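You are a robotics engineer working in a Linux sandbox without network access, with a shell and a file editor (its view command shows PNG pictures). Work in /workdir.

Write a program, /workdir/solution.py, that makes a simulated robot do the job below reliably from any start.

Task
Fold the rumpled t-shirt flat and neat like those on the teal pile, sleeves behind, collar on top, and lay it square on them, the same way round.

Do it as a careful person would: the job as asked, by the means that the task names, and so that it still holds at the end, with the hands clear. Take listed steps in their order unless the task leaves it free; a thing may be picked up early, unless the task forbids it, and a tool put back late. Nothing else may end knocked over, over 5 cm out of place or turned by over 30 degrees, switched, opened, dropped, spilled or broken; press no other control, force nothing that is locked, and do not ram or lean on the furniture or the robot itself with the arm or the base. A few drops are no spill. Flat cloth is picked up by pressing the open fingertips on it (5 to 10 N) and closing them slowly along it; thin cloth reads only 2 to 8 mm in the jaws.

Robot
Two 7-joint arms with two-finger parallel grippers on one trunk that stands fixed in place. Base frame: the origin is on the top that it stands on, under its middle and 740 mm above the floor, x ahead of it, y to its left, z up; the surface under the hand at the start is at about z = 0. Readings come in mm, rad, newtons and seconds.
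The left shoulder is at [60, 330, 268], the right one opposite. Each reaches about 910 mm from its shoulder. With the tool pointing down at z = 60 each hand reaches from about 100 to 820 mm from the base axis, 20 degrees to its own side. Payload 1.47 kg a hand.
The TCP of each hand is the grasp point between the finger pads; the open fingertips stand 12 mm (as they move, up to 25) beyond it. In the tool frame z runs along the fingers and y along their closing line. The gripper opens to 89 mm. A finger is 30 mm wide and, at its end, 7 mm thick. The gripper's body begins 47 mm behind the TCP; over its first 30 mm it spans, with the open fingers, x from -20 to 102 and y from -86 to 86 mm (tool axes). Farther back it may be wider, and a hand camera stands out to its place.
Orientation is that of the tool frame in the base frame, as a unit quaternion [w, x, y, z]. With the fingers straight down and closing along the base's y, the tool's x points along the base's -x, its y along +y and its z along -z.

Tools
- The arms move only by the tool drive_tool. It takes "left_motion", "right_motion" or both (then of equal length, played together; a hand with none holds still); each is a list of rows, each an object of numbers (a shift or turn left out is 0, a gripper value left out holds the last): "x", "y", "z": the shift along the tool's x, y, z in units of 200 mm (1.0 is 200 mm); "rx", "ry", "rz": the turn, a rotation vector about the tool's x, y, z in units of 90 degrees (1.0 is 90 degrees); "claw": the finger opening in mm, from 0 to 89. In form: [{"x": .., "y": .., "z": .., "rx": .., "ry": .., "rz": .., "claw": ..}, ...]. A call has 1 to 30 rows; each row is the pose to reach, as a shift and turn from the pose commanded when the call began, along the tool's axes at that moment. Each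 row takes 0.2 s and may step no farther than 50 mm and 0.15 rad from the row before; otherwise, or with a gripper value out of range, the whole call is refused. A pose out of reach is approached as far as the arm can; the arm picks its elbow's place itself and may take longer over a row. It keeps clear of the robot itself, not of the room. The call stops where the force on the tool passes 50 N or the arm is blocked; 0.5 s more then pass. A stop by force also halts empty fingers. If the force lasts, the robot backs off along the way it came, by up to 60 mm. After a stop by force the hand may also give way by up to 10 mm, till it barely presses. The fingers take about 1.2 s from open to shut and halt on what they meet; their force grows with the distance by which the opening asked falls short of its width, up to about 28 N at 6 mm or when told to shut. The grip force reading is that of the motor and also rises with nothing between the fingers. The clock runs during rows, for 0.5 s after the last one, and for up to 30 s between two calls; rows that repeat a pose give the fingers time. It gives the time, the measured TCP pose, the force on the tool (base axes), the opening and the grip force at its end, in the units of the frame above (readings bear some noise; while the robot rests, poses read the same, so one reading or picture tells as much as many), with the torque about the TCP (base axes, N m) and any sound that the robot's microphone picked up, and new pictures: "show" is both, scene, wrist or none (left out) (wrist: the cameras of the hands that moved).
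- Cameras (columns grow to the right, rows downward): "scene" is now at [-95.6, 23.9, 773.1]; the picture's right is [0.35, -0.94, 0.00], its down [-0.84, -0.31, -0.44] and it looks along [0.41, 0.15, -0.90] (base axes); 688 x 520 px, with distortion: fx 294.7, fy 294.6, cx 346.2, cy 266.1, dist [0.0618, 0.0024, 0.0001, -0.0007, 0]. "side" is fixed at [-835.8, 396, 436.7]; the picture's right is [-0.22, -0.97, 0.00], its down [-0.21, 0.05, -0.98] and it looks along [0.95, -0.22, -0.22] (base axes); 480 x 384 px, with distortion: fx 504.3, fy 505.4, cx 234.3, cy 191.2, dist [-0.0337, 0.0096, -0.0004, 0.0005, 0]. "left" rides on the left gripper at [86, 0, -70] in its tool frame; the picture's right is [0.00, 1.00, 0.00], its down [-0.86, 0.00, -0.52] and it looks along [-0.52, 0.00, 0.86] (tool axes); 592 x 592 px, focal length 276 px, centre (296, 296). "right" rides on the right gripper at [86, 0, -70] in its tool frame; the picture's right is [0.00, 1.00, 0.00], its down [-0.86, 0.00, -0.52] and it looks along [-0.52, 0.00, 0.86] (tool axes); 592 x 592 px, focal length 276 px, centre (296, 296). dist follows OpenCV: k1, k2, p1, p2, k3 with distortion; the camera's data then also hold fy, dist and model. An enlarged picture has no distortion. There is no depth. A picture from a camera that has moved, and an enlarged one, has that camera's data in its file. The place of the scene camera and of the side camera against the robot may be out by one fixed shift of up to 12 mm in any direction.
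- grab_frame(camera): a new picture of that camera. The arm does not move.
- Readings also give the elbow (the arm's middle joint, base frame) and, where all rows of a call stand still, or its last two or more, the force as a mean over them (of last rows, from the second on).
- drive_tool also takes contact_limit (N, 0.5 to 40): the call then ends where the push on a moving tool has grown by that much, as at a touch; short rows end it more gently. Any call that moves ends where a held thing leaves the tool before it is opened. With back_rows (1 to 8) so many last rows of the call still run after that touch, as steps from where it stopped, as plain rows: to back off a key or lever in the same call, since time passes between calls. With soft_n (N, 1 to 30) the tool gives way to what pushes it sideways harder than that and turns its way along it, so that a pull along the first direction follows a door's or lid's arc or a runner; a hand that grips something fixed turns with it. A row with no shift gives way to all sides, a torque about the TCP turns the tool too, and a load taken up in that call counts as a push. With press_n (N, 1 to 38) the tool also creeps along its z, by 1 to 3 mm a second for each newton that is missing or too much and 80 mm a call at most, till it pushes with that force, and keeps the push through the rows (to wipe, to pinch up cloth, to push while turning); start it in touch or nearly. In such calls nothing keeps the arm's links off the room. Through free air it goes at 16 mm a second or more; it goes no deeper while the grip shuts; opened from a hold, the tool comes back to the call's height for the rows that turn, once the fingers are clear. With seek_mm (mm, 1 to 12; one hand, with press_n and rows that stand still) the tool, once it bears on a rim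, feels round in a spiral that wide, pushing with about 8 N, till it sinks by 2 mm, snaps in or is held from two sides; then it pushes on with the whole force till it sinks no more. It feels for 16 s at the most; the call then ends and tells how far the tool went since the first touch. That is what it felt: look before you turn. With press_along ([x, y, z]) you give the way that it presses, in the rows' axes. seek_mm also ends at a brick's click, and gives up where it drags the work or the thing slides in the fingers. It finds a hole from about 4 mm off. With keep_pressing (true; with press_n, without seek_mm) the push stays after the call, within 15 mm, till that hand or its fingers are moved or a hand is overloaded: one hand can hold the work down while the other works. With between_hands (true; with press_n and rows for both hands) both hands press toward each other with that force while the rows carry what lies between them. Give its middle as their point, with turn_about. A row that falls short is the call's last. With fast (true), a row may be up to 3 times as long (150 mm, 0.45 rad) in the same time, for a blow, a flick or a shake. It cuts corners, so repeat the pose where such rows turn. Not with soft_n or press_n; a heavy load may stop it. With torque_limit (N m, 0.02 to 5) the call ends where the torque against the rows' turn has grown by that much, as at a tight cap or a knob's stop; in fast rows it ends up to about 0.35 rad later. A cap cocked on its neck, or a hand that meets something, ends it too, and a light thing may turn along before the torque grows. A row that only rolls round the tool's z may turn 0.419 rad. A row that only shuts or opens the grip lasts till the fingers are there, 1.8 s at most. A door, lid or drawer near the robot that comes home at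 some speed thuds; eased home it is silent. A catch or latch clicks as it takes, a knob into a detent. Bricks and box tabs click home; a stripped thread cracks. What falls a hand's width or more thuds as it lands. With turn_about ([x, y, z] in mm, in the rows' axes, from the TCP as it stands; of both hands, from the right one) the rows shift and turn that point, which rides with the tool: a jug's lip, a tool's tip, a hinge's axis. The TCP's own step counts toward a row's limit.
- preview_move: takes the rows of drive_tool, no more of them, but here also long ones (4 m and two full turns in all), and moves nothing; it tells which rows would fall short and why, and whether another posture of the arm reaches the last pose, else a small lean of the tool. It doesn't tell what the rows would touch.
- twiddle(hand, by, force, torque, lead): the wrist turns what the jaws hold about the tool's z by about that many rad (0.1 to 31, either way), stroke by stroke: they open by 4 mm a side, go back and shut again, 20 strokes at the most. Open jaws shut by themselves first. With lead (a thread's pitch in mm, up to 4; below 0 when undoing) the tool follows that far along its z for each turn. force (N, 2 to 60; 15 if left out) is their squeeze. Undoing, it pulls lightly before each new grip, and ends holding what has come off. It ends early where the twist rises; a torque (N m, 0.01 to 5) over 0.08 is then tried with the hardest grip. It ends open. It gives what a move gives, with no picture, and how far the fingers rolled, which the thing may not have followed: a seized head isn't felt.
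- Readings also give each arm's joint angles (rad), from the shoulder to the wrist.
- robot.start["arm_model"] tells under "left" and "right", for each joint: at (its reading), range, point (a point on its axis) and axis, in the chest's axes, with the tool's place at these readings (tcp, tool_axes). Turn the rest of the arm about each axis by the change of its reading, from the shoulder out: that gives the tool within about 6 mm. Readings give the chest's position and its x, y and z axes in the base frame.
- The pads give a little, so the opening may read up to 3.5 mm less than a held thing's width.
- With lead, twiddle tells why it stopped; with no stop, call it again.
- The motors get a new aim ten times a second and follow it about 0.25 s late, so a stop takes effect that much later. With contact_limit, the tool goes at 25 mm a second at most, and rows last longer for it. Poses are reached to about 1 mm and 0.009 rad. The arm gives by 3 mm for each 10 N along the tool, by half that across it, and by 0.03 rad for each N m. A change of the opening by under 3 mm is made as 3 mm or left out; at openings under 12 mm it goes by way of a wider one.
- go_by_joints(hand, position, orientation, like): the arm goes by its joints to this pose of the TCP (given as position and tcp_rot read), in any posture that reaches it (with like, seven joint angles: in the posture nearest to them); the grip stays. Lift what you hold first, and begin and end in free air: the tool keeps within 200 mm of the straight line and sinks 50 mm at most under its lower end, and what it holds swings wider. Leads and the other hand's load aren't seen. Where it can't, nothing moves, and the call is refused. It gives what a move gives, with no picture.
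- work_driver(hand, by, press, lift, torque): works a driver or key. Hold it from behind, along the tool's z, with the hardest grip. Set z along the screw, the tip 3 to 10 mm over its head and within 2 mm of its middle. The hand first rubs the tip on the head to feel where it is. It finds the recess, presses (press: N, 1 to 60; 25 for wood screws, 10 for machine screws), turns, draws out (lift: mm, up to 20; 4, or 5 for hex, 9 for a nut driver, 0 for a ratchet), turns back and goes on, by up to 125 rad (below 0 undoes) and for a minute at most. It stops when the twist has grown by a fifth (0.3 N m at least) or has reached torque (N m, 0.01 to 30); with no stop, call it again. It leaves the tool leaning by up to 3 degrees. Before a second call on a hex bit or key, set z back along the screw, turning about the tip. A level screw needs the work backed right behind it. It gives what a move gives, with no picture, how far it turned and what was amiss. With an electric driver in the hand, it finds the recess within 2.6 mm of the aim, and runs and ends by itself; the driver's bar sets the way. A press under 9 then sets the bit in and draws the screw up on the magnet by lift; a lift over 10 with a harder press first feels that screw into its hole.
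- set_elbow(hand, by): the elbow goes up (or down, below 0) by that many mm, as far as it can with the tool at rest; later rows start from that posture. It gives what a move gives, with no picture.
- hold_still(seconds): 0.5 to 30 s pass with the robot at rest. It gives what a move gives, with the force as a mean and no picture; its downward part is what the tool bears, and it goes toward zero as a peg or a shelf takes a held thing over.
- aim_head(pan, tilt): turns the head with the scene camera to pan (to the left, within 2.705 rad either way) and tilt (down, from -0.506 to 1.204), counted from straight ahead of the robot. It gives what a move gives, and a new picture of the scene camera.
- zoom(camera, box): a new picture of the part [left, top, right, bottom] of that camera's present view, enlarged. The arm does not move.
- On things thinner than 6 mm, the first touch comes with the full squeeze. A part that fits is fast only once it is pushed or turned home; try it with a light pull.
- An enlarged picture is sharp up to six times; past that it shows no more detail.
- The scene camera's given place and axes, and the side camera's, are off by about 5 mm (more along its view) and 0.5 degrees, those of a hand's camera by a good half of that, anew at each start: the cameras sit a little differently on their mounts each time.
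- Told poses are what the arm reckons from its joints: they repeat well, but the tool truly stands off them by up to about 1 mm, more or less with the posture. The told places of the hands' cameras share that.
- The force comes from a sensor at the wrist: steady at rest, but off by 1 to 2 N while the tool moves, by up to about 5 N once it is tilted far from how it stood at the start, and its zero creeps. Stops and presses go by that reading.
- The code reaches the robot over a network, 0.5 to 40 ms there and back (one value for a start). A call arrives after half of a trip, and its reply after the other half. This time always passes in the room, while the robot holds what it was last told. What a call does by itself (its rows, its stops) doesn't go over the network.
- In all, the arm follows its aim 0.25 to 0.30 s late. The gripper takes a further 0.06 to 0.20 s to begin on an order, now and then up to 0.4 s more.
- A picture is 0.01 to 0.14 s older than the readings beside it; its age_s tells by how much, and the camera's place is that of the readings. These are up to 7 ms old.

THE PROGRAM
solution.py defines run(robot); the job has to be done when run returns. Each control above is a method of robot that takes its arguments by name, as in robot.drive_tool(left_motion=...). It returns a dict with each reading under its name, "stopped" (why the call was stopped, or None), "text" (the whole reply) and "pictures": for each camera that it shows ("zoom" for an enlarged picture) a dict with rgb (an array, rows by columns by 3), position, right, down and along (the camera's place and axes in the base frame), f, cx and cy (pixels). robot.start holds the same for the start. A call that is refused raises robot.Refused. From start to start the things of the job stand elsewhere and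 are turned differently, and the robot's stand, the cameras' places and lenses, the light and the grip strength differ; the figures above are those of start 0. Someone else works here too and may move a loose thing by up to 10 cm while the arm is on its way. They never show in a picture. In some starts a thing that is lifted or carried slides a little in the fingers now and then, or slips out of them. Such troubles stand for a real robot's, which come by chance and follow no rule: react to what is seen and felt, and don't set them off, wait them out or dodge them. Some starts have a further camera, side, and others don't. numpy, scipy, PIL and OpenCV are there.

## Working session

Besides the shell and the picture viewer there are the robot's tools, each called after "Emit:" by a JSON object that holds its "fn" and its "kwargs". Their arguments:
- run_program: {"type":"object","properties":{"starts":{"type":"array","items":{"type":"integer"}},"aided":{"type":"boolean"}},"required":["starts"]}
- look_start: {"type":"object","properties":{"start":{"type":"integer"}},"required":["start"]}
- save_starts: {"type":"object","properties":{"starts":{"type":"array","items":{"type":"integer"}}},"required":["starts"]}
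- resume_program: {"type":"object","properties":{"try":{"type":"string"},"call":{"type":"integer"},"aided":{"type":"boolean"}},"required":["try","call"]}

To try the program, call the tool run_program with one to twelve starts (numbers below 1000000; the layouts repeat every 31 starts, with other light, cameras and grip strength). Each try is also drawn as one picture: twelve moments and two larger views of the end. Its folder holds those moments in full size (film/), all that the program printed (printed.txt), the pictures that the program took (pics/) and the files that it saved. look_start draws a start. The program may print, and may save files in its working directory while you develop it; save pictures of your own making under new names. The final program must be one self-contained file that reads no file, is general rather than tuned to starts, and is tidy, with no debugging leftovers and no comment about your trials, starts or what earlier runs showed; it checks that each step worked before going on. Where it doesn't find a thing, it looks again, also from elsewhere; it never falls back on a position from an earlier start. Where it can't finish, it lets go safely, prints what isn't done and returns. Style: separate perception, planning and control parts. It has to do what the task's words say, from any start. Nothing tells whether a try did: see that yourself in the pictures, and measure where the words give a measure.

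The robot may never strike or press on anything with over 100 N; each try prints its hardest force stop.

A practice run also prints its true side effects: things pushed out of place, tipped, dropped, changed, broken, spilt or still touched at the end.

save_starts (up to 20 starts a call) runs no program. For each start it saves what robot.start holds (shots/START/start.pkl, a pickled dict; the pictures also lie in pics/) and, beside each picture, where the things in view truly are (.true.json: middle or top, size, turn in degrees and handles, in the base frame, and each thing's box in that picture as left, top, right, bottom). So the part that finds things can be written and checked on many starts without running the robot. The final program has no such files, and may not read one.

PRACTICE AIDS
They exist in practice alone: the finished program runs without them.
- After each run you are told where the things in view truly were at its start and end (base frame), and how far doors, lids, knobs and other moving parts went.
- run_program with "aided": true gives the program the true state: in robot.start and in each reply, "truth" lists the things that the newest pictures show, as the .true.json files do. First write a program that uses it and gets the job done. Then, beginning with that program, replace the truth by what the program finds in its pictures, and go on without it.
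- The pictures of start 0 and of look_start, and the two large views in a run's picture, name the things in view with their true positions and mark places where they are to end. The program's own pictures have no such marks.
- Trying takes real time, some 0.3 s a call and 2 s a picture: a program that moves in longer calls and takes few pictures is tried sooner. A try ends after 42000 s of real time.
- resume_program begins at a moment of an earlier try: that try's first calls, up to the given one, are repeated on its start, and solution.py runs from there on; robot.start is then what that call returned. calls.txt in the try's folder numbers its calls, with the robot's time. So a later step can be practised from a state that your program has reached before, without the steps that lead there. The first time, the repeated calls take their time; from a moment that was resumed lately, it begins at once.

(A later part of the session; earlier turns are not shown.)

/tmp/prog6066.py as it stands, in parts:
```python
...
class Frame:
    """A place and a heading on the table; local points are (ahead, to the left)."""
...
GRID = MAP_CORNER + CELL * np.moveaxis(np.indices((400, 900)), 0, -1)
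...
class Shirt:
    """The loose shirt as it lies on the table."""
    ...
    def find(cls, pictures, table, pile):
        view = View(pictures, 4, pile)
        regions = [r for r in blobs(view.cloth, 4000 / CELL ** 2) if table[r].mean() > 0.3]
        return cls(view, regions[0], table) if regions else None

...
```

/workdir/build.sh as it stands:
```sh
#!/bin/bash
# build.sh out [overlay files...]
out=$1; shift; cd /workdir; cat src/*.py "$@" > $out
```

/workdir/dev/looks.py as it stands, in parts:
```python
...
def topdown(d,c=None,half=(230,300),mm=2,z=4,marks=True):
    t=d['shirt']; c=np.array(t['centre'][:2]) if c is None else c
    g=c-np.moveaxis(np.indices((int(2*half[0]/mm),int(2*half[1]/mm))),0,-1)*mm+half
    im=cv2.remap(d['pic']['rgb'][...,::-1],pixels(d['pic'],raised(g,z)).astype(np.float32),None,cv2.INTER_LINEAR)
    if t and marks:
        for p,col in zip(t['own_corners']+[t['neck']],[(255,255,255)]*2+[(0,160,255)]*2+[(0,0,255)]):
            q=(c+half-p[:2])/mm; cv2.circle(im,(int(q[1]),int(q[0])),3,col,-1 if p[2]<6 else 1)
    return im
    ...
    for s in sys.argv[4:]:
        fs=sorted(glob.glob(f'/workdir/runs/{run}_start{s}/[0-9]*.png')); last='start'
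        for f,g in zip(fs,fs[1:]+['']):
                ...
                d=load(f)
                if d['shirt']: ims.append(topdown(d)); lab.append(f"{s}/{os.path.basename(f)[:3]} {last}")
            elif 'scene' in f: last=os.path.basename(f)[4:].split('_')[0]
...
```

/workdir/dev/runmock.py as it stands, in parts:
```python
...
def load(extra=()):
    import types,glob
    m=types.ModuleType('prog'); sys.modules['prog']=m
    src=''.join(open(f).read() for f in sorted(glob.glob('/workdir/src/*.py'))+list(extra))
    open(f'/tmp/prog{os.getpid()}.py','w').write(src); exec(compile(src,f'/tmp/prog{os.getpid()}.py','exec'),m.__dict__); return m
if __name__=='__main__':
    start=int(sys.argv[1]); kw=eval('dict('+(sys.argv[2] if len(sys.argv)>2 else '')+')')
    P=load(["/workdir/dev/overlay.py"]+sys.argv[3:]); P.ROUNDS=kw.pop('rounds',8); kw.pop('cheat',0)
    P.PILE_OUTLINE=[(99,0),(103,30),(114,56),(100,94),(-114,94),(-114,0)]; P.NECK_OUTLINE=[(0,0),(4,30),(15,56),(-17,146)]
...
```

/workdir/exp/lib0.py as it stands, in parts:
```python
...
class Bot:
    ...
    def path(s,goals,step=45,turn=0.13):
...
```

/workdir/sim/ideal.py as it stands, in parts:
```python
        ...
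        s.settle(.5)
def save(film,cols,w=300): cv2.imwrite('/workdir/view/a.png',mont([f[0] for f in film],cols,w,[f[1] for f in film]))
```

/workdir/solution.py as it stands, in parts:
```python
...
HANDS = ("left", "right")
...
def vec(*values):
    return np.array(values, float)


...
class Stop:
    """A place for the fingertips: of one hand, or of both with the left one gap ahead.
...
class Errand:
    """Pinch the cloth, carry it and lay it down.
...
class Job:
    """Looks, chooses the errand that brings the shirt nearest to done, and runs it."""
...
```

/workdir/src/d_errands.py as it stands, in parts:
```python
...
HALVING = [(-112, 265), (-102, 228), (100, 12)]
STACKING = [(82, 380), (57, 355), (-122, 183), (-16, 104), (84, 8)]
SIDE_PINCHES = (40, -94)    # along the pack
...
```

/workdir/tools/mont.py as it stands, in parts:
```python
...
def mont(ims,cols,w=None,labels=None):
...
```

```bash
cd /workdir; sed -i 's/false/False/g; s/true/True/g; s/null/None/g' dev/model.py; ./build.sh solution.py dev/overlay.py dev/model.py dev/x11.py
cat > /tmp/x.py <<'E'
ROUNDS=3
_i2=Job.__init__
def i2(self,robot):
    _i2(self,robot); self.done=[Errand('lay', HANDS, None, 0, None, 0, 1, [Stop(vec(0, 0, 0), 90)])]; self.place = vec(300, -190)
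Job.__init__=i2
E
grep -n "def flat" -A6 sim/ctl.py; timeout 500 python dev/runmock.py 3 "rounds=3,lg=20,state=ctl.flat((270,-200),180,True)" dev/model.py dev/x11.py /tmp/x.py 2>&1 | grep -v held | cut -c1-200 | tail -30
```

```text
56:def flat(centre,heading,face_up):
57-    def f(c):
58-        X=c.R.copy(); X[:,1]-=206; X[:,0]*=1 if face_up else -1; X[:,:3]=X[:,:3]@Rz(heading-90).T+V(*centre,2); return X
59-    return f
60-def foldmap(X,ax,pos,sgn,zc):
61-    # bend everything beyond pos (direction sgn) round a roll whose axis is at height zc (below the cloth)
62-    d=(X[:,ax]-pos)*sgn; m=d>0; r=X[m,2]-zc; r0=np.median(r); th=np.minimum(d[m]/r0,np.pi)
[15s/5/#10] pile (array([269.4, 150.3]), np.float64(-172.2), [('left', 1), ('right', 1), ('right', -1)]) []
[23s/7/#17] shirt (picture 5) at [ 266. -213.] area 1354 seen 0.77 len 500
[23s/7/#17]       truth {'own_corners': [[464.0, -360.0, -23.0], [468.0, -40.0, -16.0], [183.0, 39.0, 2.0], [182.0, -460.0, 2.0]], 'neck': [83.0, -206.0, 2.0], 'top_z': 4}
[23s/7/#17]       body ([345.0, -202.0], 181)
[23s/7/#17]       print_in [143.0, 0.0]
[23s/7/#17]       fold_line ([300.0, -202.0], 181)
[23s/9/#17] ERRAND halve 1 ('left', 'right') pinch [ 300. -202.    0.] 91 245 landing [ 218. -206.  265.] [ 430. -206.   12.] 90 {'left': 0, 'right': 0}
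[31s/11/#23]    pinched l: [298. -80.   3.] o=3.9 F=[0.2, -0.1, 7.1] r: [ 302. -325.    6.] o=3.9 F=[0.2, 0.2, 6.8]
[34s/12/#25]    stopped: stopped: contact limit
[54s/15/#40] shirt (picture 7) at [ 328. -227.] area 869 seen 0.93 len 476
[54s/15/#40]       truth {'own_corners': [[288.0, -363.0, 2.0], [296.0, -43.0, 2.0], [323.0, -29.0, 2.0], [315.0, -463.0, 2.0]], 'neck': [221.0, -207.0, 2.0], 'top_z': 18}
[54s/15/#40]       print_in [110.0, 4.0]
[54s/15/#40]       PACK ([326.0, -207.0], 179) length 247 print 110 covers True ('neck', [105.0, 2.0], 'own', [[34.0, 157.0], [34.0, -164.0], [7.0, -178.0], [4.0, 256.0]])
[59s/17/#45] pile (array([269.4, 148.7]), np.float64(-171.6), [('left', 1), ('right', 1), ('right', -1)]) []
[59s/18/#45] ERRAND stack 0 ('left', 'right') pinch [ 351. -300.    0.] 179 134 landing [308.  72. 422.] [308.  70.  50.] 188 {'left': 0, 'right': 1}
[70s/19/#52]    pinched l: [ 283. -298.    3.] o=5.7 F=[-0.0, 0.2, 6.7] r: [ 418. -301.    9.] o=5.8 F=[0.4, 0.1, 6.6]
   MOCK t=81.9 right presses 26 N
   MOCK t=82.6 right presses 30 N
[91s/25/#65] STACKED ['it sticks out over the pile', 'its front is not on top in the middle'] {'name': 'teal t-shirt', 'centre': [284.0, 161.0, 51.0], 'own_corners': [[243.0, 102.0, 48.0], [232.0, 177
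[91s/25/#65]    local corners [[288.0, 108.0]] neck [110.   1.]
[91s/25/#65] The shirt has to be folded again: it sticks out over the pile and its front is not on top in the middle
[91s/25/#65] The shirt lies folded on the pile.
{'x': (1, 27), 'y': (-11, 16), 'z': (31, 65), 'neck': [-1.0, 110.0, 44.0]}
```

```bash
cd /workdir; sed -i 's/(-16, 104), (84, 8)\]/(-16, 104), (84, 14)]/' src/d_errands.py; ./build.sh solution.py dev/overlay.py dev/model.py dev/x11.py; rm -rf old/src_v3; cp -r src old/src_v3
```

```text
(no output)
```

Emit:
{"fn": "run_program", "kwargs": {"starts": [1,2,3,4,7,10,12,16,22,25,26,29], "aided": true}}

```text
start 1: the program ran to its end; ended at 452 s after 236 calls; force stops 0; side effects: ts tee is still touched; picture: runs/011_start1/film.png
truly, at the start (base frame, mm): teal t-shirt middle [169.0, -30.0, 26.0], its own corners (two of the hem, then the upper outer ends) [[183.0, -43.0, 1.0], [172.0, 23.0, 1.0], [165.0, 64.0, 5.0], [204.0, -122.0, 1.0]], the middle of its top edge [210.0, 77.0, 1.0], 24% lying open; folded teal t-shirt middle [290.0, -231.0, 31.0], turned -88.0 degrees; folded teal t-shirt middle [289.0, -239.0, 10.0], turned -91.0 degrees
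truly, at the end (base frame, mm): teal t-shirt middle [238.0, -246.0, 48.0], its own corners (two of the hem, then the upper outer ends) [[185.0, -285.0, 46.0], [147.0, -292.0, 1.0], [306.0, -182.0, 43.0], [285.0, -261.0, 46.0]], the middle of its top edge [400.0, -228.0, 44.0], 37% lying open; folded teal t-shirt middle [290.0, -231.0, 31.0], turned -88.0 degrees; folded teal t-shirt middle [289.0, -239.0, 10.0], turned -91.0 degrees

start 2: the program ran to its end; ended at 209 s after 109 calls; force stops 0; side effects: none; picture: runs/011_start2/film.png
truly, at the start (base frame, mm): teal t-shirt middle [298.0, 14.0, 26.0], its own corners (two of the hem, then the upper outer ends) [[284.0, 27.0, 1.0], [293.0, -39.0, 1.0], [299.0, -81.0, 5.0], [266.0, 107.0, 1.0]], the middle of its top edge [253.0, -92.0, 1.0], 24% lying open; folded teal t-shirt middle [318.0, 348.0, 31.0], turned 90.0 degrees; folded teal t-shirt middle [319.0, 357.0, 10.0], turned 88.0 degrees
truly, at the end (base frame, mm): teal t-shirt middle [308.0, 20.0, 5.0], its own corners (two of the hem, then the upper outer ends) [[392.0, -214.0, 2.0], [134.0, -164.0, 14.0], [142.0, 182.0, 19.0], [477.0, 41.0, 1.0]], the middle of its top edge [358.0, 202.0, 2.0], 91% lying open; folded teal t-shirt middle [318.0, 350.0, 31.0], turned 89.0 degrees; folded teal t-shirt middle [319.0, 357.0, 10.0], turned 88.0 degrees

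start 3: the program ran to its end; ended at 426 s after 230 calls; force stops 0; side effects: none; picture: runs/011_start3/film.png
truly, at the start (base frame, mm): teal t-shirt middle [175.0, -67.0, 26.0], its own corners (two of the hem, then the upper outer ends) [[161.0, -54.0, 1.0], [169.0, -120.0, 1.0], [175.0, -162.0, 5.0], [144.0, 26.0, 1.0]], the middle of its top edge [129.0, -173.0, 1.0], 24% lying open; folded teal t-shirt middle [270.0, 149.0, 31.0], turned 98.0 degrees; folded teal t-shirt middle [268.0, 152.0, 10.0], turned 95.0 degrees
truly, at the end (base frame, mm): teal t-shirt middle [350.0, -201.0, 9.0], its own corners (two of the hem, then the upper outer ends) [[313.0, -356.0, 2.0], [273.0, -55.0, 2.0], [338.0, -19.0, 1.0], [327.0, -374.0, 1.0]], the middle of its top edge [224.0, -191.0, 2.0], 52% lying open; folded teal t-shirt middle [270.0, 149.0, 31.0], turned 98.0 degrees; folded teal t-shirt middle [268.0, 152.0, 10.0], turned 95.0 degrees

start 4: the program ran to its end; ended at 174 s after 98 calls; force stops 0; side effects: none; picture: runs/011_start4/film.png
truly, at the start (base frame, mm): teal t-shirt middle [231.0, -17.0, 26.0], its own corners (two of the hem, then the upper outer ends) [[213.0, -13.0, 1.0], [255.0, -65.0, 1.0], [282.0, -97.0, 5.0], [155.0, 46.0, 1.0]], the middle of its top edge [249.0, -131.0, 1.0], 24% lying open; folded teal t-shirt middle [285.0, 296.0, 31.0], turned 84.0 degrees; folded teal t-shirt middle [287.0, 309.0, 10.0], turned 82.0 degrees
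truly, at the end (base frame, mm): teal t-shirt middle [216.0, -52.0, 11.0], its own corners (two of the hem, then the upper outer ends) [[298.0, -156.0, 2.0], [152.0, -318.0, 10.0], [373.0, -105.0, 2.0], [232.0, 101.0, 1.0]], the middle of its top edge [243.0, 82.0, 25.0], 48% lying open

start 7: the program ran to its end; ended at 373 s after 189 calls; force stops 0; side effects: none; picture: runs/011_start7/film.png
truly, at the start (base frame, mm): teal t-shirt middle [213.0, 123.0, 26.0], its own corners (two of the hem, then the upper outer ends) [[230.0, 115.0, 1.0], [203.0, 176.0, 1.0], [185.0, 214.0, 5.0], [271.0, 43.0, 1.0]], the middle of its top edge [226.0, 237.0, 1.0], 24% lying open; folded teal t-shirt middle [268.0, -238.0, 31.0], turned -71.0 degrees; folded teal t-shirt middle [271.0, -243.0, 10.0], turned -74.0 degrees
truly, at the end (base frame, mm): teal t-shirt middle [373.0, 124.0, 6.0], its own corners (two of the hem, then the upper outer ends) [[582.0, 260.0, 2.0], [586.0, -27.0, 10.0], [295.0, -48.0, 1.0], [276.0, 303.0, 15.0]], the middle of its top edge [288.0, 118.0, 6.0], 78% lying open; folded teal t-shirt middle [268.0, -238.0, 31.0], turned -71.0 degrees; folded teal t-shirt middle [271.0, -243.0, 10.0], turned -74.0 degrees

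start 10: the program ran to its end; ended at 397 s after 199 calls; force stops 0; side effects: none; picture: runs/011_start10/film.png
truly, at the start (base frame, mm): teal t-shirt middle [306.0, -203.0, 26.0], its own corners (two of the hem, then the upper outer ends) [[287.0, -199.0, 1.0], [329.0, -251.0, 1.0], [355.0, -284.0, 5.0], [230.0, -139.0, 1.0]], the middle of its top edge [322.0, -317.0, 1.0], 24% lying open; folded teal t-shirt middle [185.0, 136.0, 31.0], turned 93.0 degrees; folded teal t-shirt middle [185.0, 144.0, 10.0], turned 90.0 degrees
truly, at the end (base frame, mm): teal t-shirt middle [437.0, -8.0, 4.0], its own corners (two of the hem, then the upper outer ends) [[400.0, 84.0, 1.0], [420.0, 216.0, 11.0], [486.0, -5.0, -150.0], [372.0, -215.0, 4.0]], the middle of its top edge [456.0, -102.0, 6.0], 40% lying open; folded teal t-shirt middle [185.0, 136.0, 31.0], turned 93.0 degrees; folded teal t-shirt middle [185.0, 144.0, 10.0], turned 90.0 degrees

start 12: the program ran to its end; ended at 386 s after 187 calls; force stops 0; side effects: none; picture: runs/011_start12/film.png
truly, at the start (base frame, mm): teal t-shirt middle [271.0, -248.0, 26.0], its own corners (two of the hem, then the upper outer ends) [[254.0, -240.0, 1.0], [286.0, -299.0, 1.0], [306.0, -336.0, 5.0], [208.0, -172.0, 1.0]], the middle of its top edge [267.0, -362.0, 1.0], 24% lying open; folded teal t-shirt middle [249.0, 135.0, 31.0], turned 62.0 degrees; folded teal t-shirt middle [256.0, 136.0, 10.0], turned 59.0 degrees
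truly, at the end (base frame, mm): teal t-shirt middle [245.0, -301.0, 9.0], its own corners (two of the hem, then the upper outer ends) [[129.0, -222.0, 2.0], [185.0, -177.0, 1.0], [175.0, -521.0, 3.0], [476.0, -281.0, 8.0]], the middle of its top edge [333.0, -440.0, 2.0], 55% lying open; folded teal t-shirt middle [249.0, 135.0, 31.0], turned 62.0 degrees; folded teal t-shirt middle [256.0, 136.0, 10.0], turned 59.0 degrees

start 16: the program ran to its end; ended at 444 s after 200 calls; force stops 0; side effects: none; picture: runs/011_start16/film.png
truly, at the start (base frame, mm): teal t-shirt middle [334.0, -86.0, 26.0], its own corners (two of the hem, then the upper outer ends) [[316.0, -80.0, 1.0], [352.0, -136.0, 1.0], [376.0, -171.0, 5.0], [265.0, -16.0, 1.0]], the middle of its top edge [340.0, -201.0, 1.0], 24% lying open; folded teal t-shirt middle [259.0, 118.0, 31.0], turned 120.0 degrees; folded teal t-shirt middle [257.0, 129.0, 10.0], turned 118.0 degrees
truly, at the end (base frame, mm): teal t-shirt middle [219.0, -250.0, 10.0], its own corners (two of the hem, then the upper outer ends) [[224.0, -74.0, 12.0], [420.0, -201.0, 7.0], [236.0, -432.0, 1.0], [195.0, -216.0, 1.0]], the middle of its top edge [175.0, -407.0, 20.0], 54% lying open; folded teal t-shirt middle [259.0, 118.0, 31.0], turned 120.0 degrees; folded teal t-shirt middle [257.0, 129.0, 10.0], turned 118.0 degrees

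start 22: the program ran to its end; ended at 436 s after 221 calls; force stops 0; side effects: none; picture: runs/011_start22/film.png
truly, at the start (base frame, mm): teal t-shirt middle [196.0, -64.0, 26.0], its own corners (two of the hem, then the upper outer ends) [[177.0, -62.0, 1.0], [224.0, -110.0, 1.0], [254.0, -139.0, 5.0], [114.0, -9.0, 1.0]], the middle of its top edge [225.0, -176.0, 1.0], 24% lying open; folded teal t-shirt middle [285.0, 154.0, 31.0], turned 88.0 degrees; folded teal t-shirt middle [286.0, 165.0, 10.0], turned 86.0 degrees
truly, at the end (base frame, mm): teal t-shirt middle [244.0, -162.0, 11.0], its own corners (two of the hem, then the upper outer ends) [[400.0, -305.0, 1.0], [395.0, -38.0, 2.0], [215.0, -5.0, 1.0], [173.0, -363.0, 15.0]], the middle of its top edge [183.0, -134.0, 21.0], 63% lying open; folded teal t-shirt middle [285.0, 154.0, 31.0], turned 88.0 degrees; folded teal t-shirt middle [286.0, 165.0, 10.0], turned 86.0 degrees

start 25: the program ran to its end; ended at 426 s after 214 calls; force stops 0; side effects: none; picture: runs/011_start25/film.png
truly, at the start (base frame, mm): teal t-shirt middle [339.0, -126.0, 26.0], its own corners (two of the hem, then the upper outer ends) [[321.0, -120.0, 1.0], [358.0, -176.0, 1.0], [382.0, -211.0, 5.0], [269.0, -56.0, 1.0]], the middle of its top edge [345.0, -241.0, 1.0], 24% lying open; folded teal t-shirt middle [272.0, 210.0, 31.0], turned 120.0 degrees; folded teal t-shirt middle [269.0, 221.0, 10.0], turned 118.0 degrees
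truly, at the end (base frame, mm): teal t-shirt middle [330.0, -195.0, 19.0], its own corners (two of the hem, then the upper outer ends) [[298.0, -70.0, 6.0], [297.0, -106.0, 11.0], [381.0, -320.0, 28.0], [360.0, -295.0, 53.0]], the middle of its top edge [334.0, -270.0, 11.0], 34% lying open; folded teal t-shirt middle [272.0, 210.0, 31.0], turned 120.0 degrees; folded teal t-shirt middle [269.0, 221.0, 10.0], turned 118.0 degrees

start 26: the program ran to its end; ended at 415 s after 196 calls; force stops 0; side effects: none; picture: runs/011_start26/film.png
truly, at the start (base frame, mm): teal t-shirt middle [215.0, 167.0, 26.0], its own corners (two of the hem, then the upper outer ends) [[231.0, 158.0, 1.0], [207.0, 220.0, 1.0], [191.0, 259.0, 5.0], [268.0, 84.0, 1.0]], the middle of its top edge [232.0, 281.0, 1.0], 24% lying open; folded teal t-shirt middle [242.0, -106.0, 31.0], turned -85.0 degrees; folded teal t-shirt middle [244.0, -111.0, 10.0], turned -88.0 degrees
truly, at the end (base frame, mm): teal t-shirt middle [480.0, -16.0, 16.0], its own corners (two of the hem, then the upper outer ends) [[500.0, 238.0, 26.0], [477.0, 23.0, 1.0], [512.0, -79.0, 1.0], [562.0, -72.0, 24.0]], the middle of its top edge [508.0, -185.0, 20.0], 34% lying open

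start 29: the program ran to its end; ended at 442 s after 256 calls; force stops 0; side effects: none; picture: runs/011_start29/film.png
truly, at the start (base frame, mm): teal t-shirt middle [257.0, -202.0, 26.0], its own corners (two of the hem, then the upper outer ends) [[243.0, -189.0, 1.0], [251.0, -255.0, 1.0], [257.0, -297.0, 5.0], [226.0, -109.0, 1.0]], the middle of its top edge [211.0, -308.0, 1.0], 24% lying open; folded teal t-shirt middle [240.0, 135.0, 31.0], turned 103.0 degrees; folded teal t-shirt middle [238.0, 137.0, 10.0], turned 101.0 degrees
truly, at the end (base frame, mm): teal t-shirt middle [253.0, 135.0, 55.0], its own corners (two of the hem, then the upper outer ends) [[203.0, 71.0, 61.0], [173.0, 153.0, 43.0], [239.0, 120.0, 43.0], [215.0, 127.0, 55.0]], the middle of its top edge [144.0, 103.0, 44.0], 31% lying open; folded teal t-shirt middle [240.0, 135.0, 31.0], turned 103.0 degrees; folded teal t-shirt middle [238.0, 137.0, 10.0], turned 101.0 degrees
```

```bash
cd /workdir; for s in 1 2 3 4 7 10; do echo "=== $s"; grep -v "held\|truth\|print_in\| None$\|contact limit\|has grown" runs/011_start$s/log.txt | sed 's/np.float64//g; s/array//g; s/F=\[[^]]*\]//g' | cut -c1-170; done
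```

```text
=== 1
[26s/70/#11] pile (([ 287.6, -235. ]), (2.7), [('left', 1), ('right', 1)]) [([290.0, -231.0, 31.0], 2.0), ([289.0, -239.0, 10.0], -1.0)]
[46s/120/#20] shirt (picture 6) at [162. -10.] area 344 seen 0.97 len 251
[46s/120/#20] ERRAND draw out 0 ('left',) pinch [187.  96.   0.] 93 0 landing [330. 417. 550.] [330. -78.  25.] 90 {'left': 0}
[68s/509/#29]    pinched l: [188.  97.   3.] o=4.8  r: [ 380. -400.  385.] o=88.7 
[92s/1075/#44] shirt (picture 8) at [351.  26.] area 461 seen 0.92 len 314
[92s/1076/#44] ERRAND spread 0 ('left', 'right') pinch [346.  27.   0.] 103 279 landing [534. 167. 315.] [254. 167.  25.] 90 {'left': 0, 'right': 0}
[112s/1634/#51]    pinched l: [315. 162.   3.] o=4.8  r: [ 377. -107.    5.] o=6.5 
[119s/1913/#53]    stopped: stopped in row 11 (right hand): the force on the tool changed by as much as was asked; the commanded pose now lies on the row's line, as far a
[138s/2346/#66] shirt (picture 10) at [322. 177.] area 525 seen 1.00 len 386
[138s/2346/#66] ERRAND draw out 0 ('left',) pinch [245. 345.   0.] 116 0 landing [330. 417. 550.] [330. -78.  25.] 90 {'left': 0}
[153s/2493/#72]    pinched l: [244. 348.   8.] o=5.6  r: [ 380. -399.  385.] o=88.7 
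[172s/2938/#83] shirt (picture 12) at [357.  41.] area 533 seen 0.96 len 379
[172s/2939/#83]    an option has no plan
[172s/2939/#83] ERRAND draw out 0 ('left',) pinch [442. 195.   0.] 76 0 landing [330. 417. 550.] [330. -78.  25.] 90 {'left': 0}
[186s/3215/#87]    pinched l: [443. 194.   2.] o=4.4  r: [ 380. -399.  385.] o=88.7 
[203s/3572/#96] shirt (picture 14) at [330.  91.] area 481 seen 0.99 len 446
[203s/3573/#96] ERRAND spread 0 ('left', 'right') pinch [312.  90.   0.] 101 412 landing [534. 167. 315.] [254. 167.  25.] 90 {'left': 1, 'right': 0}
[218s/3823/#103]    pinched l: [274. 296.   6.] o=4.1  r: [ 351. -111.    4.] o=3.6 
[224s/4058/#105]    stopped: stopped in row 8 (right hand): the force on the tool changed by as much as was asked; the commanded pose now lies on the row's line, as far a
[243s/4371/#118] shirt (picture 16) at [382. 174.] area 1060 seen 1.00 len 493
[243s/4371/#118]       hem [[531.0, 274.0], [512.0, 34.0]]
[243s/4373/#118] ERRAND lay -1 ('left', 'right') pinch [522. 154.   0.] 86 240 landing [593. 128. 412.] [216. 128.  25.] 90 {'left': 0, 'right': 0}
[263s/4698/#124]    pinched l: [532. 273.   4.] o=3.2  r: [513.  36.   2.] o=3.2 
[268s/4844/#126]    stopped: stopped in row 7 (right hand): the force on the tool changed by as much as was asked; the commanded pose now lies on the row's line, as far a
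[285s/5150/#137] shirt (picture 18) at [398. 124.] area 1222 seen 1.00 len 474
[285s/5150/#137]       body ([322.0, 124.0], -2)
[285s/5150/#137]       end_places [[553.0, 241.0], [539.0, -9.0]]
[285s/5152/#137] ERRAND lay 1 ('left', 'right') pinch [546. 116.   0.] 87 250 landing [606.  88. 387.] [254.  88.  25.] 90 {'left': 0, 'right': 0}
[306s/5488/#144]    pinched l: [554. 244.   5.] o=3.6  r: [540.  -4.   6.] o=3.2 
[327s/5865/#159] shirt (picture 20) at [411.  79.] area 1302 seen 0.99 len 490
[327s/5865/#159]       body ([486.0, 73.0], 177)
[327s/5865/#159]       fold_line ([424.0, 78.0], 177)
[327s/5880/#159] ERRAND halve 1 ('left', 'right') pinch [424.  78.   0.] 87 245 landing [274.  -9. 265.] [380. 175.  12.] 150 {'left': 1, 'right': 1}
[358s/6330/#166]    pinched l: [430. 200.   3.] o=6.0  r: [419. -43.   2.] o=3.6 
[388s/7048/#192] shirt (picture 28) at [332. 106.] area 848 seen 1.00 len 428
[388s/7048/#192]       PACK ([323.0, 82.0], 239) length 256 print 116 covers True ('neck', [117.0, 3.0], 'own', [[-3.0, 162.0], [-11.0, -135.0], [3.0, -163.0], [6.0, 178.
[397s/7075/#197] pile (([ 287.3, -235.1]), (2.4), [('left', 1), ('right', 1)]) [([290.0, -231.0, 31.0], 2.0), ([289.0, -239.0, 10.0], -1.0)]
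[397s/7076/#197] ERRAND stack 0 ('left', 'right') pinch [416.  59.   0.] 59 134 landing [ 257. -154.  422.] [ 257. -152.   56.] 182 {'left': 1, 'right': 1}
[416s/7260/#203]    pinched l: [450. 113.   9.] o=4.1  r: [385.   4.   5.] o=4.4 
[452s/7986/#235] STACKED ['it sticks out over the pile'] {'name': 'teal t-shirt', 'centre': [238.0, -246.0, 48.0], 'corners': [[395.0, -318.0, 50.0], [384.0, -144.0, 51.0
[452s/7986/#235]    local corners [[104.0, -87.0], [100.0, 87.0], [-127.0, 93.0], [-144.0, -119.0]] neck [113.   2.]
[452s/7986/#235] The shirt has to be folded again: it sticks out over the pile
[452s/7990/#236] The shirt lies folded on the pile.
=== 2
[22s/59/#9] pile (([319.9, 355.2]), (-179.1), [('left', 1), ('right', 1)]) [([318.0, 348.0, 31.0], 180.0), ([319.0, 357.0, 10.0], 178.0)]
[38s/103/#19] shirt (picture 6) at [307.   8.] area 358 seen 0.84 len 271
[38s/104/#19] ERRAND draw out 0 ('right',) pinch [ 280. -109.    0.] -89 0 landing [ 330. -280.  550.] [330. 215.  25.] -90 {'right': 1}
[49s/262/#23]    pinched l: [380. 400. 385.] o=88.8  r: [ 280. -109.   -0.] o=4.0 
[84s/804/#41] shirt (picture 9) at [335. 103.] area 491 seen 0.92 len 302
[84s/805/#41] ERRAND draw out 0 ('right',) pinch [277. 233.   0.] 78 0 landing [ 330. -280.  550.] [330. 215.  25.] 90 {'right': 1}
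[94s/1033/#45]    pinched l: [380. 400. 385.] o=88.8  r: [279. 234.   4.] o=4.8 
[122s/1616/#59] shirt (picture 12) at [322.  78.] area 391 seen 0.96 len 348
[122s/1617/#59] ERRAND spread 0 ('left', 'right') pinch [329.  79.   0.] 95 313 landing [515. -29. 315.] [235. -29.  25.] 90 {'left': 0, 'right': 0}
[139s/2090/#66]    pinched l: [317. 235.  10.] o=6.4  r: [345. -76.   3.] o=4.0 
[146s/2355/#68]    stopped: stopped in row 7 (right hand): the force on the tool changed by as much as was asked; the commanded pose now lies on the row's line, as far al
[178s/2752/#89] shirt (picture 15) at [309. -16.] area 675 seen 0.81 len 442
[178s/2752/#89]       hem [[337.0, -160.0], [411.0, 136.0]]
[178s/2754/#89] ERRAND lay -1 ('left', 'right') pinch [374. -12.   0.] 76 305 landing [511.  10. 412.] [159.  10.  25.] 90 {'left': 0, 'right': 0}
[192s/2940/#96]    pinched l: [412. 135.   3.] o=4.0  r: [ 338. -158.    2.] o=3.6 
[207s/3382/#105] Trying again: go_by_joints was refused: it found no way there; nothing moved
[207s/3385/#106] Trying again: go_by_joints was refused: it found no way there; nothing moved
[207s/3386/#107] Trying again: go_by_joints was refused: it found no way there; nothing moved
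[207s/3387/#108] Trying again: go_by_joints was refused: it found no way there; nothing moved
[207s/3388/#109] Trying again: go_by_joints was refused: it found no way there; nothing moved
[207s/3388/#109] The shirt is not folded on the pile: the shirt would not come out neat
=== 3
[24s/63/#12] pile (([272.2, 150.3]), (-172.2), [('left', 1), ('right', 1), ('right', -1)]) [([270.0, 149.0, 31.0], 188.0), ([268.0, 152.0, 10.0], 185.0)]
[43s/110/#20] shirt (picture 6) at [184. -77.] area 358 seen 0.97 len 272
[43s/111/#20] ERRAND draw out 0 ('right',) pinch [ 156. -194.    0.] -90 0 landing [ 330. -496.  550.] [330.  -1.  25.] -90 {'right': 0}
[53s/318/#24]    pinched l: [380. 400. 385.] o=88.9  r: [ 156. -198.    6.] o=4.0 
[82s/977/#41] shirt (picture 8) at [ 339. -103.] area 454 seen 0.92 len 324
[82s/977/#41]    an option has no plan
[82s/978/#41] ERRAND draw out 0 ('right',) pinch [372.  42.   0.] 109 0 landing [ 330. -496.  550.] [330.  -1.  25.] 90 {'right': 0}
[99s/1448/#48]    pinched l: [380. 399. 385.] o=88.9  r: [373.  44.   8.] o=6.5 
[124s/1981/#62] shirt (picture 10) at [ 341. -138.] area 425 seen 1.00 len 354
[124s/1982/#62] ERRAND spread 0 ('left', 'right') pinch [ 322. -138.    0.] 88 319 landing [ 477. -245.  315.] [ 197. -245.   25.] 90 {'left': 1, 'right': 1}
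[140s/2240/#68]    pinched l: [330.  20.   4.] o=6.5  r: [ 317. -300.    6.] o=6.5 
[145s/2455/#70]    stopped: stopped in row 7 (left hand): the force on the tool changed by as much as was asked; the commanded pose now lies on the row's line, as far alo
[166s/2818/#84] shirt (picture 12) at [ 254. -236.] area 626 seen 1.00 len 407
[166s/2818/#84] ERRAND draw out 0 ('right',) pinch [ 152. -413.    0.] -87 0 landing [ 330. -496.  550.] [330.  -1.  25.] -90 {'right': 0}
[180s/3005/#90]    pinched l: [380. 400. 385.] o=40.3  r: [ 153. -409.    7.] o=4.7 
[213s/3605/#112] shirt (picture 14) at [ 345. -152.] area 509 seen 1.00 len 412
[213s/3607/#112] ERRAND spread 0 ('left', 'right') pinch [ 350. -153.    0.] 95 377 landing [ 477. -245.  315.] [ 197. -245.   25.] 90 {'left': 1, 'right': 0}
[226s/3814/#118]    pinched l: [333.  35.   0.] o=4.0  r: [ 368. -340.    4.] o=4.0 
[233s/4017/#120]    stopped: stopped in row 13 (left hand): the force on the tool changed by as much as was asked; the commanded pose now lies on the row's line, as far a
[252s/4335/#134] shirt (picture 16) at [ 230. -240.] area 642 seen 1.00 len 489
[252s/4335/#134] ERRAND draw out 0 ('right',) pinch [212. -17.   0.] 69 0 landing [ 330. -496.  550.] [330.  -1.  25.] 90 {'right': 0}
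[268s/4552/#139]    pinched l: [380. 400. 385.] o=39.6  r: [212. -17.  -0.] o=3.6 
[297s/5036/#157] shirt (picture 18) at [ 330. -239.] area 646 seen 1.00 len 492
[297s/5038/#157] ERRAND spread 0 ('left', 'right') pinch [ 318. -239.    0.] 85 458 landing [ 477. -245.  315.] [ 197. -245.   25.] 90 {'left': 1, 'right': 0}
[316s/5344/#163]    pinched l: [337. -13.   0.] o=3.6  r: [ 300. -465.    3.] o=4.0 
[343s/5712/#181] shirt (picture 20) at [ 298. -222.] area 1098 seen 0.91 len 517
[343s/5713/#181]       shoulders [[428.0, -255.0], [264.0, -440.0]]
[343s/5714/#181] ERRAND lay 1 ('left', 'right') pinch [ 346. -348.    0.] 48 248 landing [ 486. -186.  387.] [ 159. -186.   25.] 90 {'left': 0, 'right': 0}
[364s/6120/#189]    pinched l: [ 429. -256.    3.] o=3.2  r: [ 264. -443.    5.] o=3.6 
[370s/6453/#191]    stopped: stopped in row 5 (left hand): the force on the tool changed by as much as was asked; the commanded pose now lies on the row's line, as far al
[380s/6732/#198]    stopped: stopped in row 2 (right hand): the arm was blocked (arm near the robot's body); the commanded pose is now the measured one
[380s/6732/#198] Trying again: stopped in row 2 (right hand): the arm was blocked (arm near the robot's body); the commanded pose is now the measured one
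[395s/6786/#208] shirt (picture 23) at [ 299. -195.] area 1131 seen 0.79 len 471
[395s/6786/#208]       body ([359.0, -173.0], 182)
[395s/6786/#208]       fold_line ([306.0, -174.0], 182)
[395s/6788/#208] ERRAND halve 1 ('left', 'right') pinch [ 306. -174.    0.] 92 245 landing [ 218. -206.  265.] [ 430. -206.   12.] 90 {'left': 0, 'right': 1}
[412s/6950/#215]    pinched l: [302. -54.   2.] o=4.0  r: [ 313. -299.    5.] o=3.6 
[426s/7268/#230] The shirt is not folded on the pile: the shirt would not come out neat
=== 4
[22s/55/#9] pile (([288. , 293.2]), (174.6), [('left', 1), ('right', 1)]) [([285.0, 296.0, 31.0], 174.0), ([287.0, 309.0, 10.0], 172.0)]
[39s/96/#15] shirt (picture 5) at [233. -31.] area 369 seen 0.94 len 277
[39s/97/#15] ERRAND draw out 0 ('right',) pinch [ 284. -135.    0.] -54 0 landing [ 330. -358.  550.] [330. 137.  25.] -90 {'right': 0}
[48s/259/#19]    pinched l: [380. 400. 385.] o=88.8  r: [ 284. -135.   -0.] o=4.1 
[68s/787/#30] Trying again: go_by_joints was refused: it found no way there; nothing moved
[70s/791/#33] Trying again: go_by_joints was refused: it found no way there; nothing moved
[71s/797/#36] Trying again: go_by_joints was refused: it found no way there; nothing moved
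[72s/802/#39] Trying again: go_by_joints was refused: it found no way there; nothing moved
[74s/807/#42] Trying again: go_by_joints was refused: it found no way there; nothing moved
[78s/820/#46] shirt (picture 13) at [331.  26.] area 524 seen 0.96 len 333
[78s/821/#46] ERRAND draw out 0 ('right',) pinch [260. 115.   0.] 155 0 landing [ 330. -358.  550.] [330. 137.  25.] 90 {'right': 0}
[90s/978/#50]    pinched l: [380. 400. 385.] o=88.8  r: [261. 116.   4.] o=6.7 
[114s/1558/#63] shirt (picture 16) at [363. -35.] area 539 seen 0.89 len 421
[114s/1560/#63] ERRAND spread 0 ('left', 'right') pinch [384. -35.   0.] 106 387 landing [ 458. -108.  315.] [ 178. -108.   25.] 90 {'left': 0, 'right': 1}
[129s/1782/#69]    pinched l: [331. 149.   3.] o=6.7  r: [ 439. -220.    2.] o=3.7 
[135s/1985/#71]    stopped: stopped in row 9 (right hand): the force on the tool changed by as much as was asked; the commanded pose now lies on the row's line, as far al
[159s/2396/#88] shirt (picture 18) at [252. -97.] area 755 seen 1.00 len 468
[159s/2397/#88] ERRAND draw out 0 ('left',) pinch [ 153. -313.    0.] -139 0 landing [330. 123. 550.] [ 330. -372.   25.] -90 {'left': 1}
[173s/2430/#97]    ! left hand out of reach, approached as far as the arm can: row 4 (row 4: the arm would meet the robot's body; short by 17.0 mm and 0.052 rad)
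[173s/2430/#97] Trying again: an arm fell short
[174s/2433/#98] The shirt is not folded on the pile: the shirt would not come out neat
=== 7
[26s/70/#9] pile (([ 274.2, -235.4]), (19.5), [('left', 1), ('right', 1)]) [([268.0, -238.0, 31.0], 19.0), ([271.0, -243.0, 10.0], 16.0)]
[42s/110/#17] shirt (picture 5) at [206. 137.] area 363 seen 1.00 len 273
[42s/111/#17] ERRAND draw out 0 ('left',) pinch [198. 246.   0.] 113 0 landing [330. 437. 550.] [330. -58.  25.] 90 {'left': 1}
[53s/324/#22]    pinched l: [197. 250.   6.] o=4.0  r: [ 380. -400.  385.] o=88.8 
[76s/943/#38] shirt (picture 7) at [371.  37.] area 449 seen 0.93 len 344
[76s/943/#38]    an option has no plan
[76s/943/#38]    an option has no plan
[76s/943/#38]    an option has no plan
[76s/944/#38] ERRAND draw out 0 ('left',) pinch [379. 190.   0.] 73 0 landing [330. 437. 550.] [330. -58.  25.] 90 {'left': 0}
[85s/1110/#43]    pinched l: [380. 189.   5.] o=6.5  r: [ 380. -400.  385.] o=88.8 
[103s/1556/#53] shirt (picture 9) at [341.  78.] area 575 seen 1.00 len 380
[103s/1556/#53]       hem [[357.0, -81.0], [440.0, 193.0]]
[103s/1558/#53] ERRAND lay -1 ('left', 'right') pinch [399.  56.   0.] 73 287 landing [593. 128. 412.] [216. 128.  25.] 90 {'left': 0, 'right': 0}
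[118s/1798/#60]    pinched l: [442. 192.   3.] o=4.0  r: [357. -80.   5.] o=4.3 
[123s/1986/#62]    stopped: stopped in row 5 (right hand): the force on the tool changed by as much as was asked; the commanded pose now lies on the row's line, as far al
[142s/2361/#74] shirt (picture 11) at [353. 125.] area 1190 seen 1.00 len 476
[142s/2362/#74]       shoulders [[186.0, 286.0], [434.0, 281.0]]
[142s/2362/#74]       hem [[189.0, -2.0], [187.0, 280.0]]
[142s/2363/#74] ERRAND lay 1 ('left', 'right') pinch [310. 283.   0.] -1 249 landing [606. 128. 387.] [254. 128.  25.] 90 {'left': 0, 'right': 0}
[154s/2544/#80]    pinched l: [433. 281.   5.] o=3.1  r: [184. 288.   6.] o=4.0 
[162s/2804/#83]    stopped: stopped in row 5 (left hand): the force on the tool changed by as much as was asked; the commanded pose now lies on the row's line, as far alo
[181s/3114/#96] shirt (picture 13) at [403. 165.] area 1277 seen 1.00 len 489
[181s/3114/#96]       body ([472.0, 139.0], 179)
[181s/3114/#96]       end_places [[595.0, 2.0], [591.0, 274.0]]
[181s/3114/#96]    an option has no plan
[181s/3115/#96]       shoulders [[237.0, 1.0], [240.0, 254.0]]
[181s/3115/#96]       hem [[601.0, 4.0], [589.0, 275.0]]
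[181s/3116/#96] ERRAND lay 1 ('left', 'right') pinch [238. 128.   0.] 89 253 landing [606. 128. 387.] [254. 128.  25.] 90 {'left': 0, 'right': 0}
[199s/3488/#102]    pinched l: [241. 255.   4.] o=3.1  r: [239.   3.   4.] o=4.8 
[206s/3757/#104]    stopped: stopped in row 4 (right hand): the force on the tool changed by as much as was asked; the commanded pose now lies on the row's line, as far a
[226s/4086/#118] shirt (picture 15) at [395. 158.] area 1301 seen 1.00 len 488
[226s/4086/#118]       body ([456.0, 138.0], 181)
[226s/4086/#118]       end_places [[591.0, 5.0], [579.0, 277.0]]
[226s/4086/#118]    an option has no plan
[226s/4087/#118] ERRAND draw out 0 ('left',) pinch [594.  -1.   0.] 5 0 landing [330. 437. 550.] [330. -58.  25.] 90 {'left': 1}
[245s/4323/#125]    pinched l: [603.  -1.   7.] o=4.0  r: [ 380. -400.  386.] o=88.8 
[265s/4707/#135] shirt (picture 17) at [308. 126.] area 619 seen 1.00 len 472
[265s/4707/#135]    an option has no plan
[265s/4708/#135] ERRAND draw out 0 ('left',) pinch [333. -87.   0.] -61 0 landing [330. 437. 550.] [330. -58.  25.] -90 {'left': 0}
[278s/5006/#139]    pinched l: [335. -88.   2.] o=6.0  r: [ 380. -400.  385.] o=88.8 
[302s/5528/#152] shirt (picture 19) at [319. 157.] area 616 seen 1.00 len 477
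[302s/5530/#152] ERRAND spread 0 ('left', 'right') pinch [341. 157.   0.] 86 442 landing [534. 186. 315.] [254. 186.  25.] 90 {'left': 0, 'right': 0}
[317s/5694/#160]    pinched l: [357. 377.   1.] o=4.0  r: [327. -62.   2.] o=4.3 
[324s/5880/#162]    stopped: stopped in row 10 (right hand): the force on the tool changed by as much as was asked; the commanded pose now lies on the row's line, as far 
[341s/6326/#174] shirt (picture 21) at [349. 147.] area 892 seen 1.00 len 484
[341s/6326/#174]       shoulders [[302.0, 356.0], [470.0, 173.0]]
[341s/6326/#174]       hem [[484.0, 64.0], [439.0, 248.0]]
[341s/6327/#174] ERRAND lay 1 ('left', 'right') pinch [386. 264.   0.] 133 249 landing [606. 128. 387.] [254. 128.  25.] 90 {'left': 0, 'right': 0}
[356s/6606/#180]    pinched l: [301. 358.   5.] o=4.0  r: [468. 176.   5.] o=3.6 
[363s/6809/#182]    stopped: stopped in row 5 (left hand): the force on the tool changed by as much as was asked; the commanded pose now lies on the row's line, as far al
[373s/7042/#189] The shirt is not folded on the pile: the shirt would not come out neat
=== 10
[20s/55/#10] pile (([184.4, 137. ]), (-176.7), [('left', 1), ('right', 1)]) [([185.0, 136.0, 31.0], 183.0), ([185.0, 144.0, 10.0], 180.0)]
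[37s/98/#17] shirt (picture 5) at [ 308. -214.] area 371 seen 1.00 len 277
[37s/99/#17] ERRAND draw out 0 ('right',) pinch [ 354. -319.    0.] -57 0 landing [ 425. -260.  550.] [425. 235.  25.] -90 {'right': 0}
[47s/284/#21]    pinched l: [379. 400. 385.] o=88.7  r: [ 355. -319.   -0.] o=4.1 
[71s/776/#33] shirt (picture 8) at [431. 138.] area 533 seen 0.70 len 344
[71s/778/#33] ERRAND spread 0 ('left', 'right') pinch [417. 137.   0.] 85 310 landing [ 515. -245.  315.] [ 235. -245.   25.] 90 {'left': 0, 'right': 1}
[87s/969/#40]    pinched l: [435. 291.   5.] o=7.5  r: [407. -16.   4.] o=5.2 
[95s/1316/#42]    stopped: stopped in row 10 (right hand): the force on the tool changed by as much as was asked; the commanded pose now lies on the row's line, as far al
[120s/1841/#57] shirt (picture 10) at [ 287. -243.] area 504 seen 1.00 len 400
[120s/1842/#57] ERRAND draw out 0 ('right',) pinch [ 206. -426.    0.] -82 0 landing [ 425. -260.  550.] [425. 235.  25.] -90 {'right': 1}
[131s/2002/#63]    pinched l: [380. 400. 385.] o=40.3  r: [ 207. -423.    6.] o=3.2 
[164s/2511/#83] shirt (picture 13) at [423.  35.] area 532 seen 0.82 len 464
[164s/2513/#83] ERRAND spread 0 ('left', 'right') pinch [458.  35.   0.] 99 429 landing [ 515. -245.  315.] [ 235. -245.   25.] 90 {'left': 0, 'right': 1}
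[182s/2812/#89]    pinched l: [427. 246.   1.] o=6.4  r: [ 495. -177.    3.] o=3.5 
[189s/3054/#91]    stopped: stopped in row 11 (left hand): the force on the tool changed by as much as was asked; the commanded pose now lies on the row's line, as far al
[212s/3372/#107] shirt (picture 15) at [ 314. -219.] area 800 seen 1.00 len 507
[212s/3373/#107] ERRAND draw out 0 ('right',) pinch [242.  19.   0.] 101 0 landing [ 425. -260.  550.] [425. 235.  25.] 90 {'right': 0}
[224s/3532/#112]    pinched l: [381. 399. 385.] o=40.3  r: [241.  21.   2.] o=4.1 
[254s/3985/#129] shirt (picture 18) at [439.  32.] area 512 seen 0.88 len 490
[254s/3987/#129] ERRAND spread 0 ('left', 'right') pinch [426.  32.   0.] 92 454 landing [ 515. -245.  315.] [ 235. -245.   25.] 90 {'left': 0, 'right': 1}
[272s/4324/#135]    pinched l: [418. 258.  -1.] o=3.5  r: [ 433. -194.    3.] o=4.9 
[279s/4569/#137]    stopped: stopped in row 8 (left hand): the force on the tool changed by as much as was asked; the commanded pose now lies on the row's line, as far al
[304s/4951/#154] shirt (picture 20) at [ 286. -281.] area 587 seen 1.00 len 512
[304s/4951/#154]       hem [[380.0, -233.0], [236.0, -49.0]]
[304s/4952/#154] ERRAND lay -1 ('left', 'right') pinch [ 308. -141.    0.] 128 234 landing [ 511. -186.  412.] [ 159. -186.   25.] 90 {'left': 1, 'right': 1}
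[322s/5196/#161]    pinched l: [236. -52.   3.] o=5.2  r: [ 381. -233.    2.] o=2.9 
[337s/5632/#170]    stopped: stopped in row 2 (right hand): the arm was blocked (arm near the robot's body); the commanded pose is now the measured one
[337s/5632/#170] Trying again: stopped in row 2 (right hand): the arm was blocked (arm near the robot's body); the commanded pose is now the measured one
[346s/5687/#175] shirt (picture 22) at [ 312. -186.] area 1208 seen 0.93 len 469
[346s/5687/#175]       shoulders [[471.0, -311.0], [228.0, -372.0]]
[346s/5687/#175]       hem [[316.0, 11.0], [132.0, -48.0]]
[346s/5687/#175]    an option has no plan
[346s/5687/#175]    an option has no plan
[346s/5687/#175] ERRAND draw out 0 ('left',) pinch [ 153. -357.    0.] -183 0 landing [ 425. -260.  550.] [425. 235.  25.] -270 {'left': 1}
[355s/5811/#179]    pinched l: [ 148. -359.    8.] o=4.1  r: [ 380. -400.  385.] o=39.7 
[356s/5844/#180]    ! left hand out of reach, approached as far as the arm can: row 1 (row 1: the arm would meet the robot's body; short by 28.0 mm and 0.07 rad)
[356s/5844/#180] Trying again: an arm fell short
[359s/5959/#183]    ! left hand out of reach, approached as far as the arm can: row 1 (row 1: the arm would meet the robot's body; short by 38.0 mm and 0.0 rad)
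[362s/6021/#186] shirt (picture 23) at [ 286. -188.] area 1305 seen 0.91 len 506
[362s/6021/#186] ERRAND draw out 0 ('right',) pinch [324.   8.   0.] 84 0 landing [ 425. -260.  550.] [425. 235.  25.] 90 {'right': 0}
[380s/6472/#193]    pinched l: [380. 399. 385.] o=88.7  r: [327.  11.   2.] o=4.3 
[397s/6764/#199] The shirt is not folded on the pile: the shirt would not come out neat
```

```bash
cd /workdir; cat > dev/states.py <<'E'
"""All shirt states seen in runs, as (name, after, Shirt, truth, picture record)."""
import sys; sys.path.insert(0,'/workdir/dev'); from looks import *
def states(run,starts=None,only=None):
    for folder in sorted(glob.glob(f'/workdir/runs/{run}_start*'),key=lambda f:int(f.split('start')[1])):
        s=int(folder.split('start')[1])
        if starts and s not in starts: continue
        fs=sorted(glob.glob(folder+'/[0-9]*.png')); last='start'
        ns=[int(x) for x in open(folder+'/states.txt')] if os.path.exists(folder+'/states.txt') else None
        for f,g in zip(fs,fs[1:]+['']):
            if 'look' in f and (int(os.path.basename(f)[:3]) in ns if ns else 'look' not in g):
                d=load(f); last=d.get('last',last).replace(' ','')
                if only and last not in only: continue
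                if d['pile']:
                    sh=Shirt.find([d['pic']],np.ones(GRID.shape[:2],bool),Frame(*d['pile']))
                    if sh:
                        if not d['shirt']: d['shirt']=dict(centre=[*sh.middle,0],own_corners=[],neck=[0,0,0])
                        yield f"{s}/{os.path.basename(f)[:3]}",last,sh,d['shirt'],d
            elif 'scene' in f: last=os.path.basename(f)[4:].split('_')[0]
def mark(im,d,pts,col,half=(230,300),mm=2,r=5):
    c=np.array(d['shirt']['centre'][:2])
    for p in np.atleast_2d(pts):
        q=(c+half-p[:2])/mm; cv2.circle(im,(int(q[1]),int(q[0])),r,col,1 if r>2 else -1)
if __name__=='__main__':
    run=sys.argv[1]; rows=[]
    for s in map(int,sys.argv[2:]):
        ims=[];lab=[]
        for n,last,sh,t,d in states(run,[s]):
            if last=='start': continue
            im=topdown(d); ims.append(im); lab.append(n+' '+last)
        for k in range(0,len(ims),8):
            part=ims[k:k+8]; rows.append(mont(part+[0*ims[0]]*(8-len(part)),8,250,lab[k:k+8]+['']*(8-len(part))))
    cv2.imwrite('/workdir/view/a.png',np.vstack(rows))
E
python dev/states.py 011 1 2 3 4 7 10
```

```text
(no output)
```

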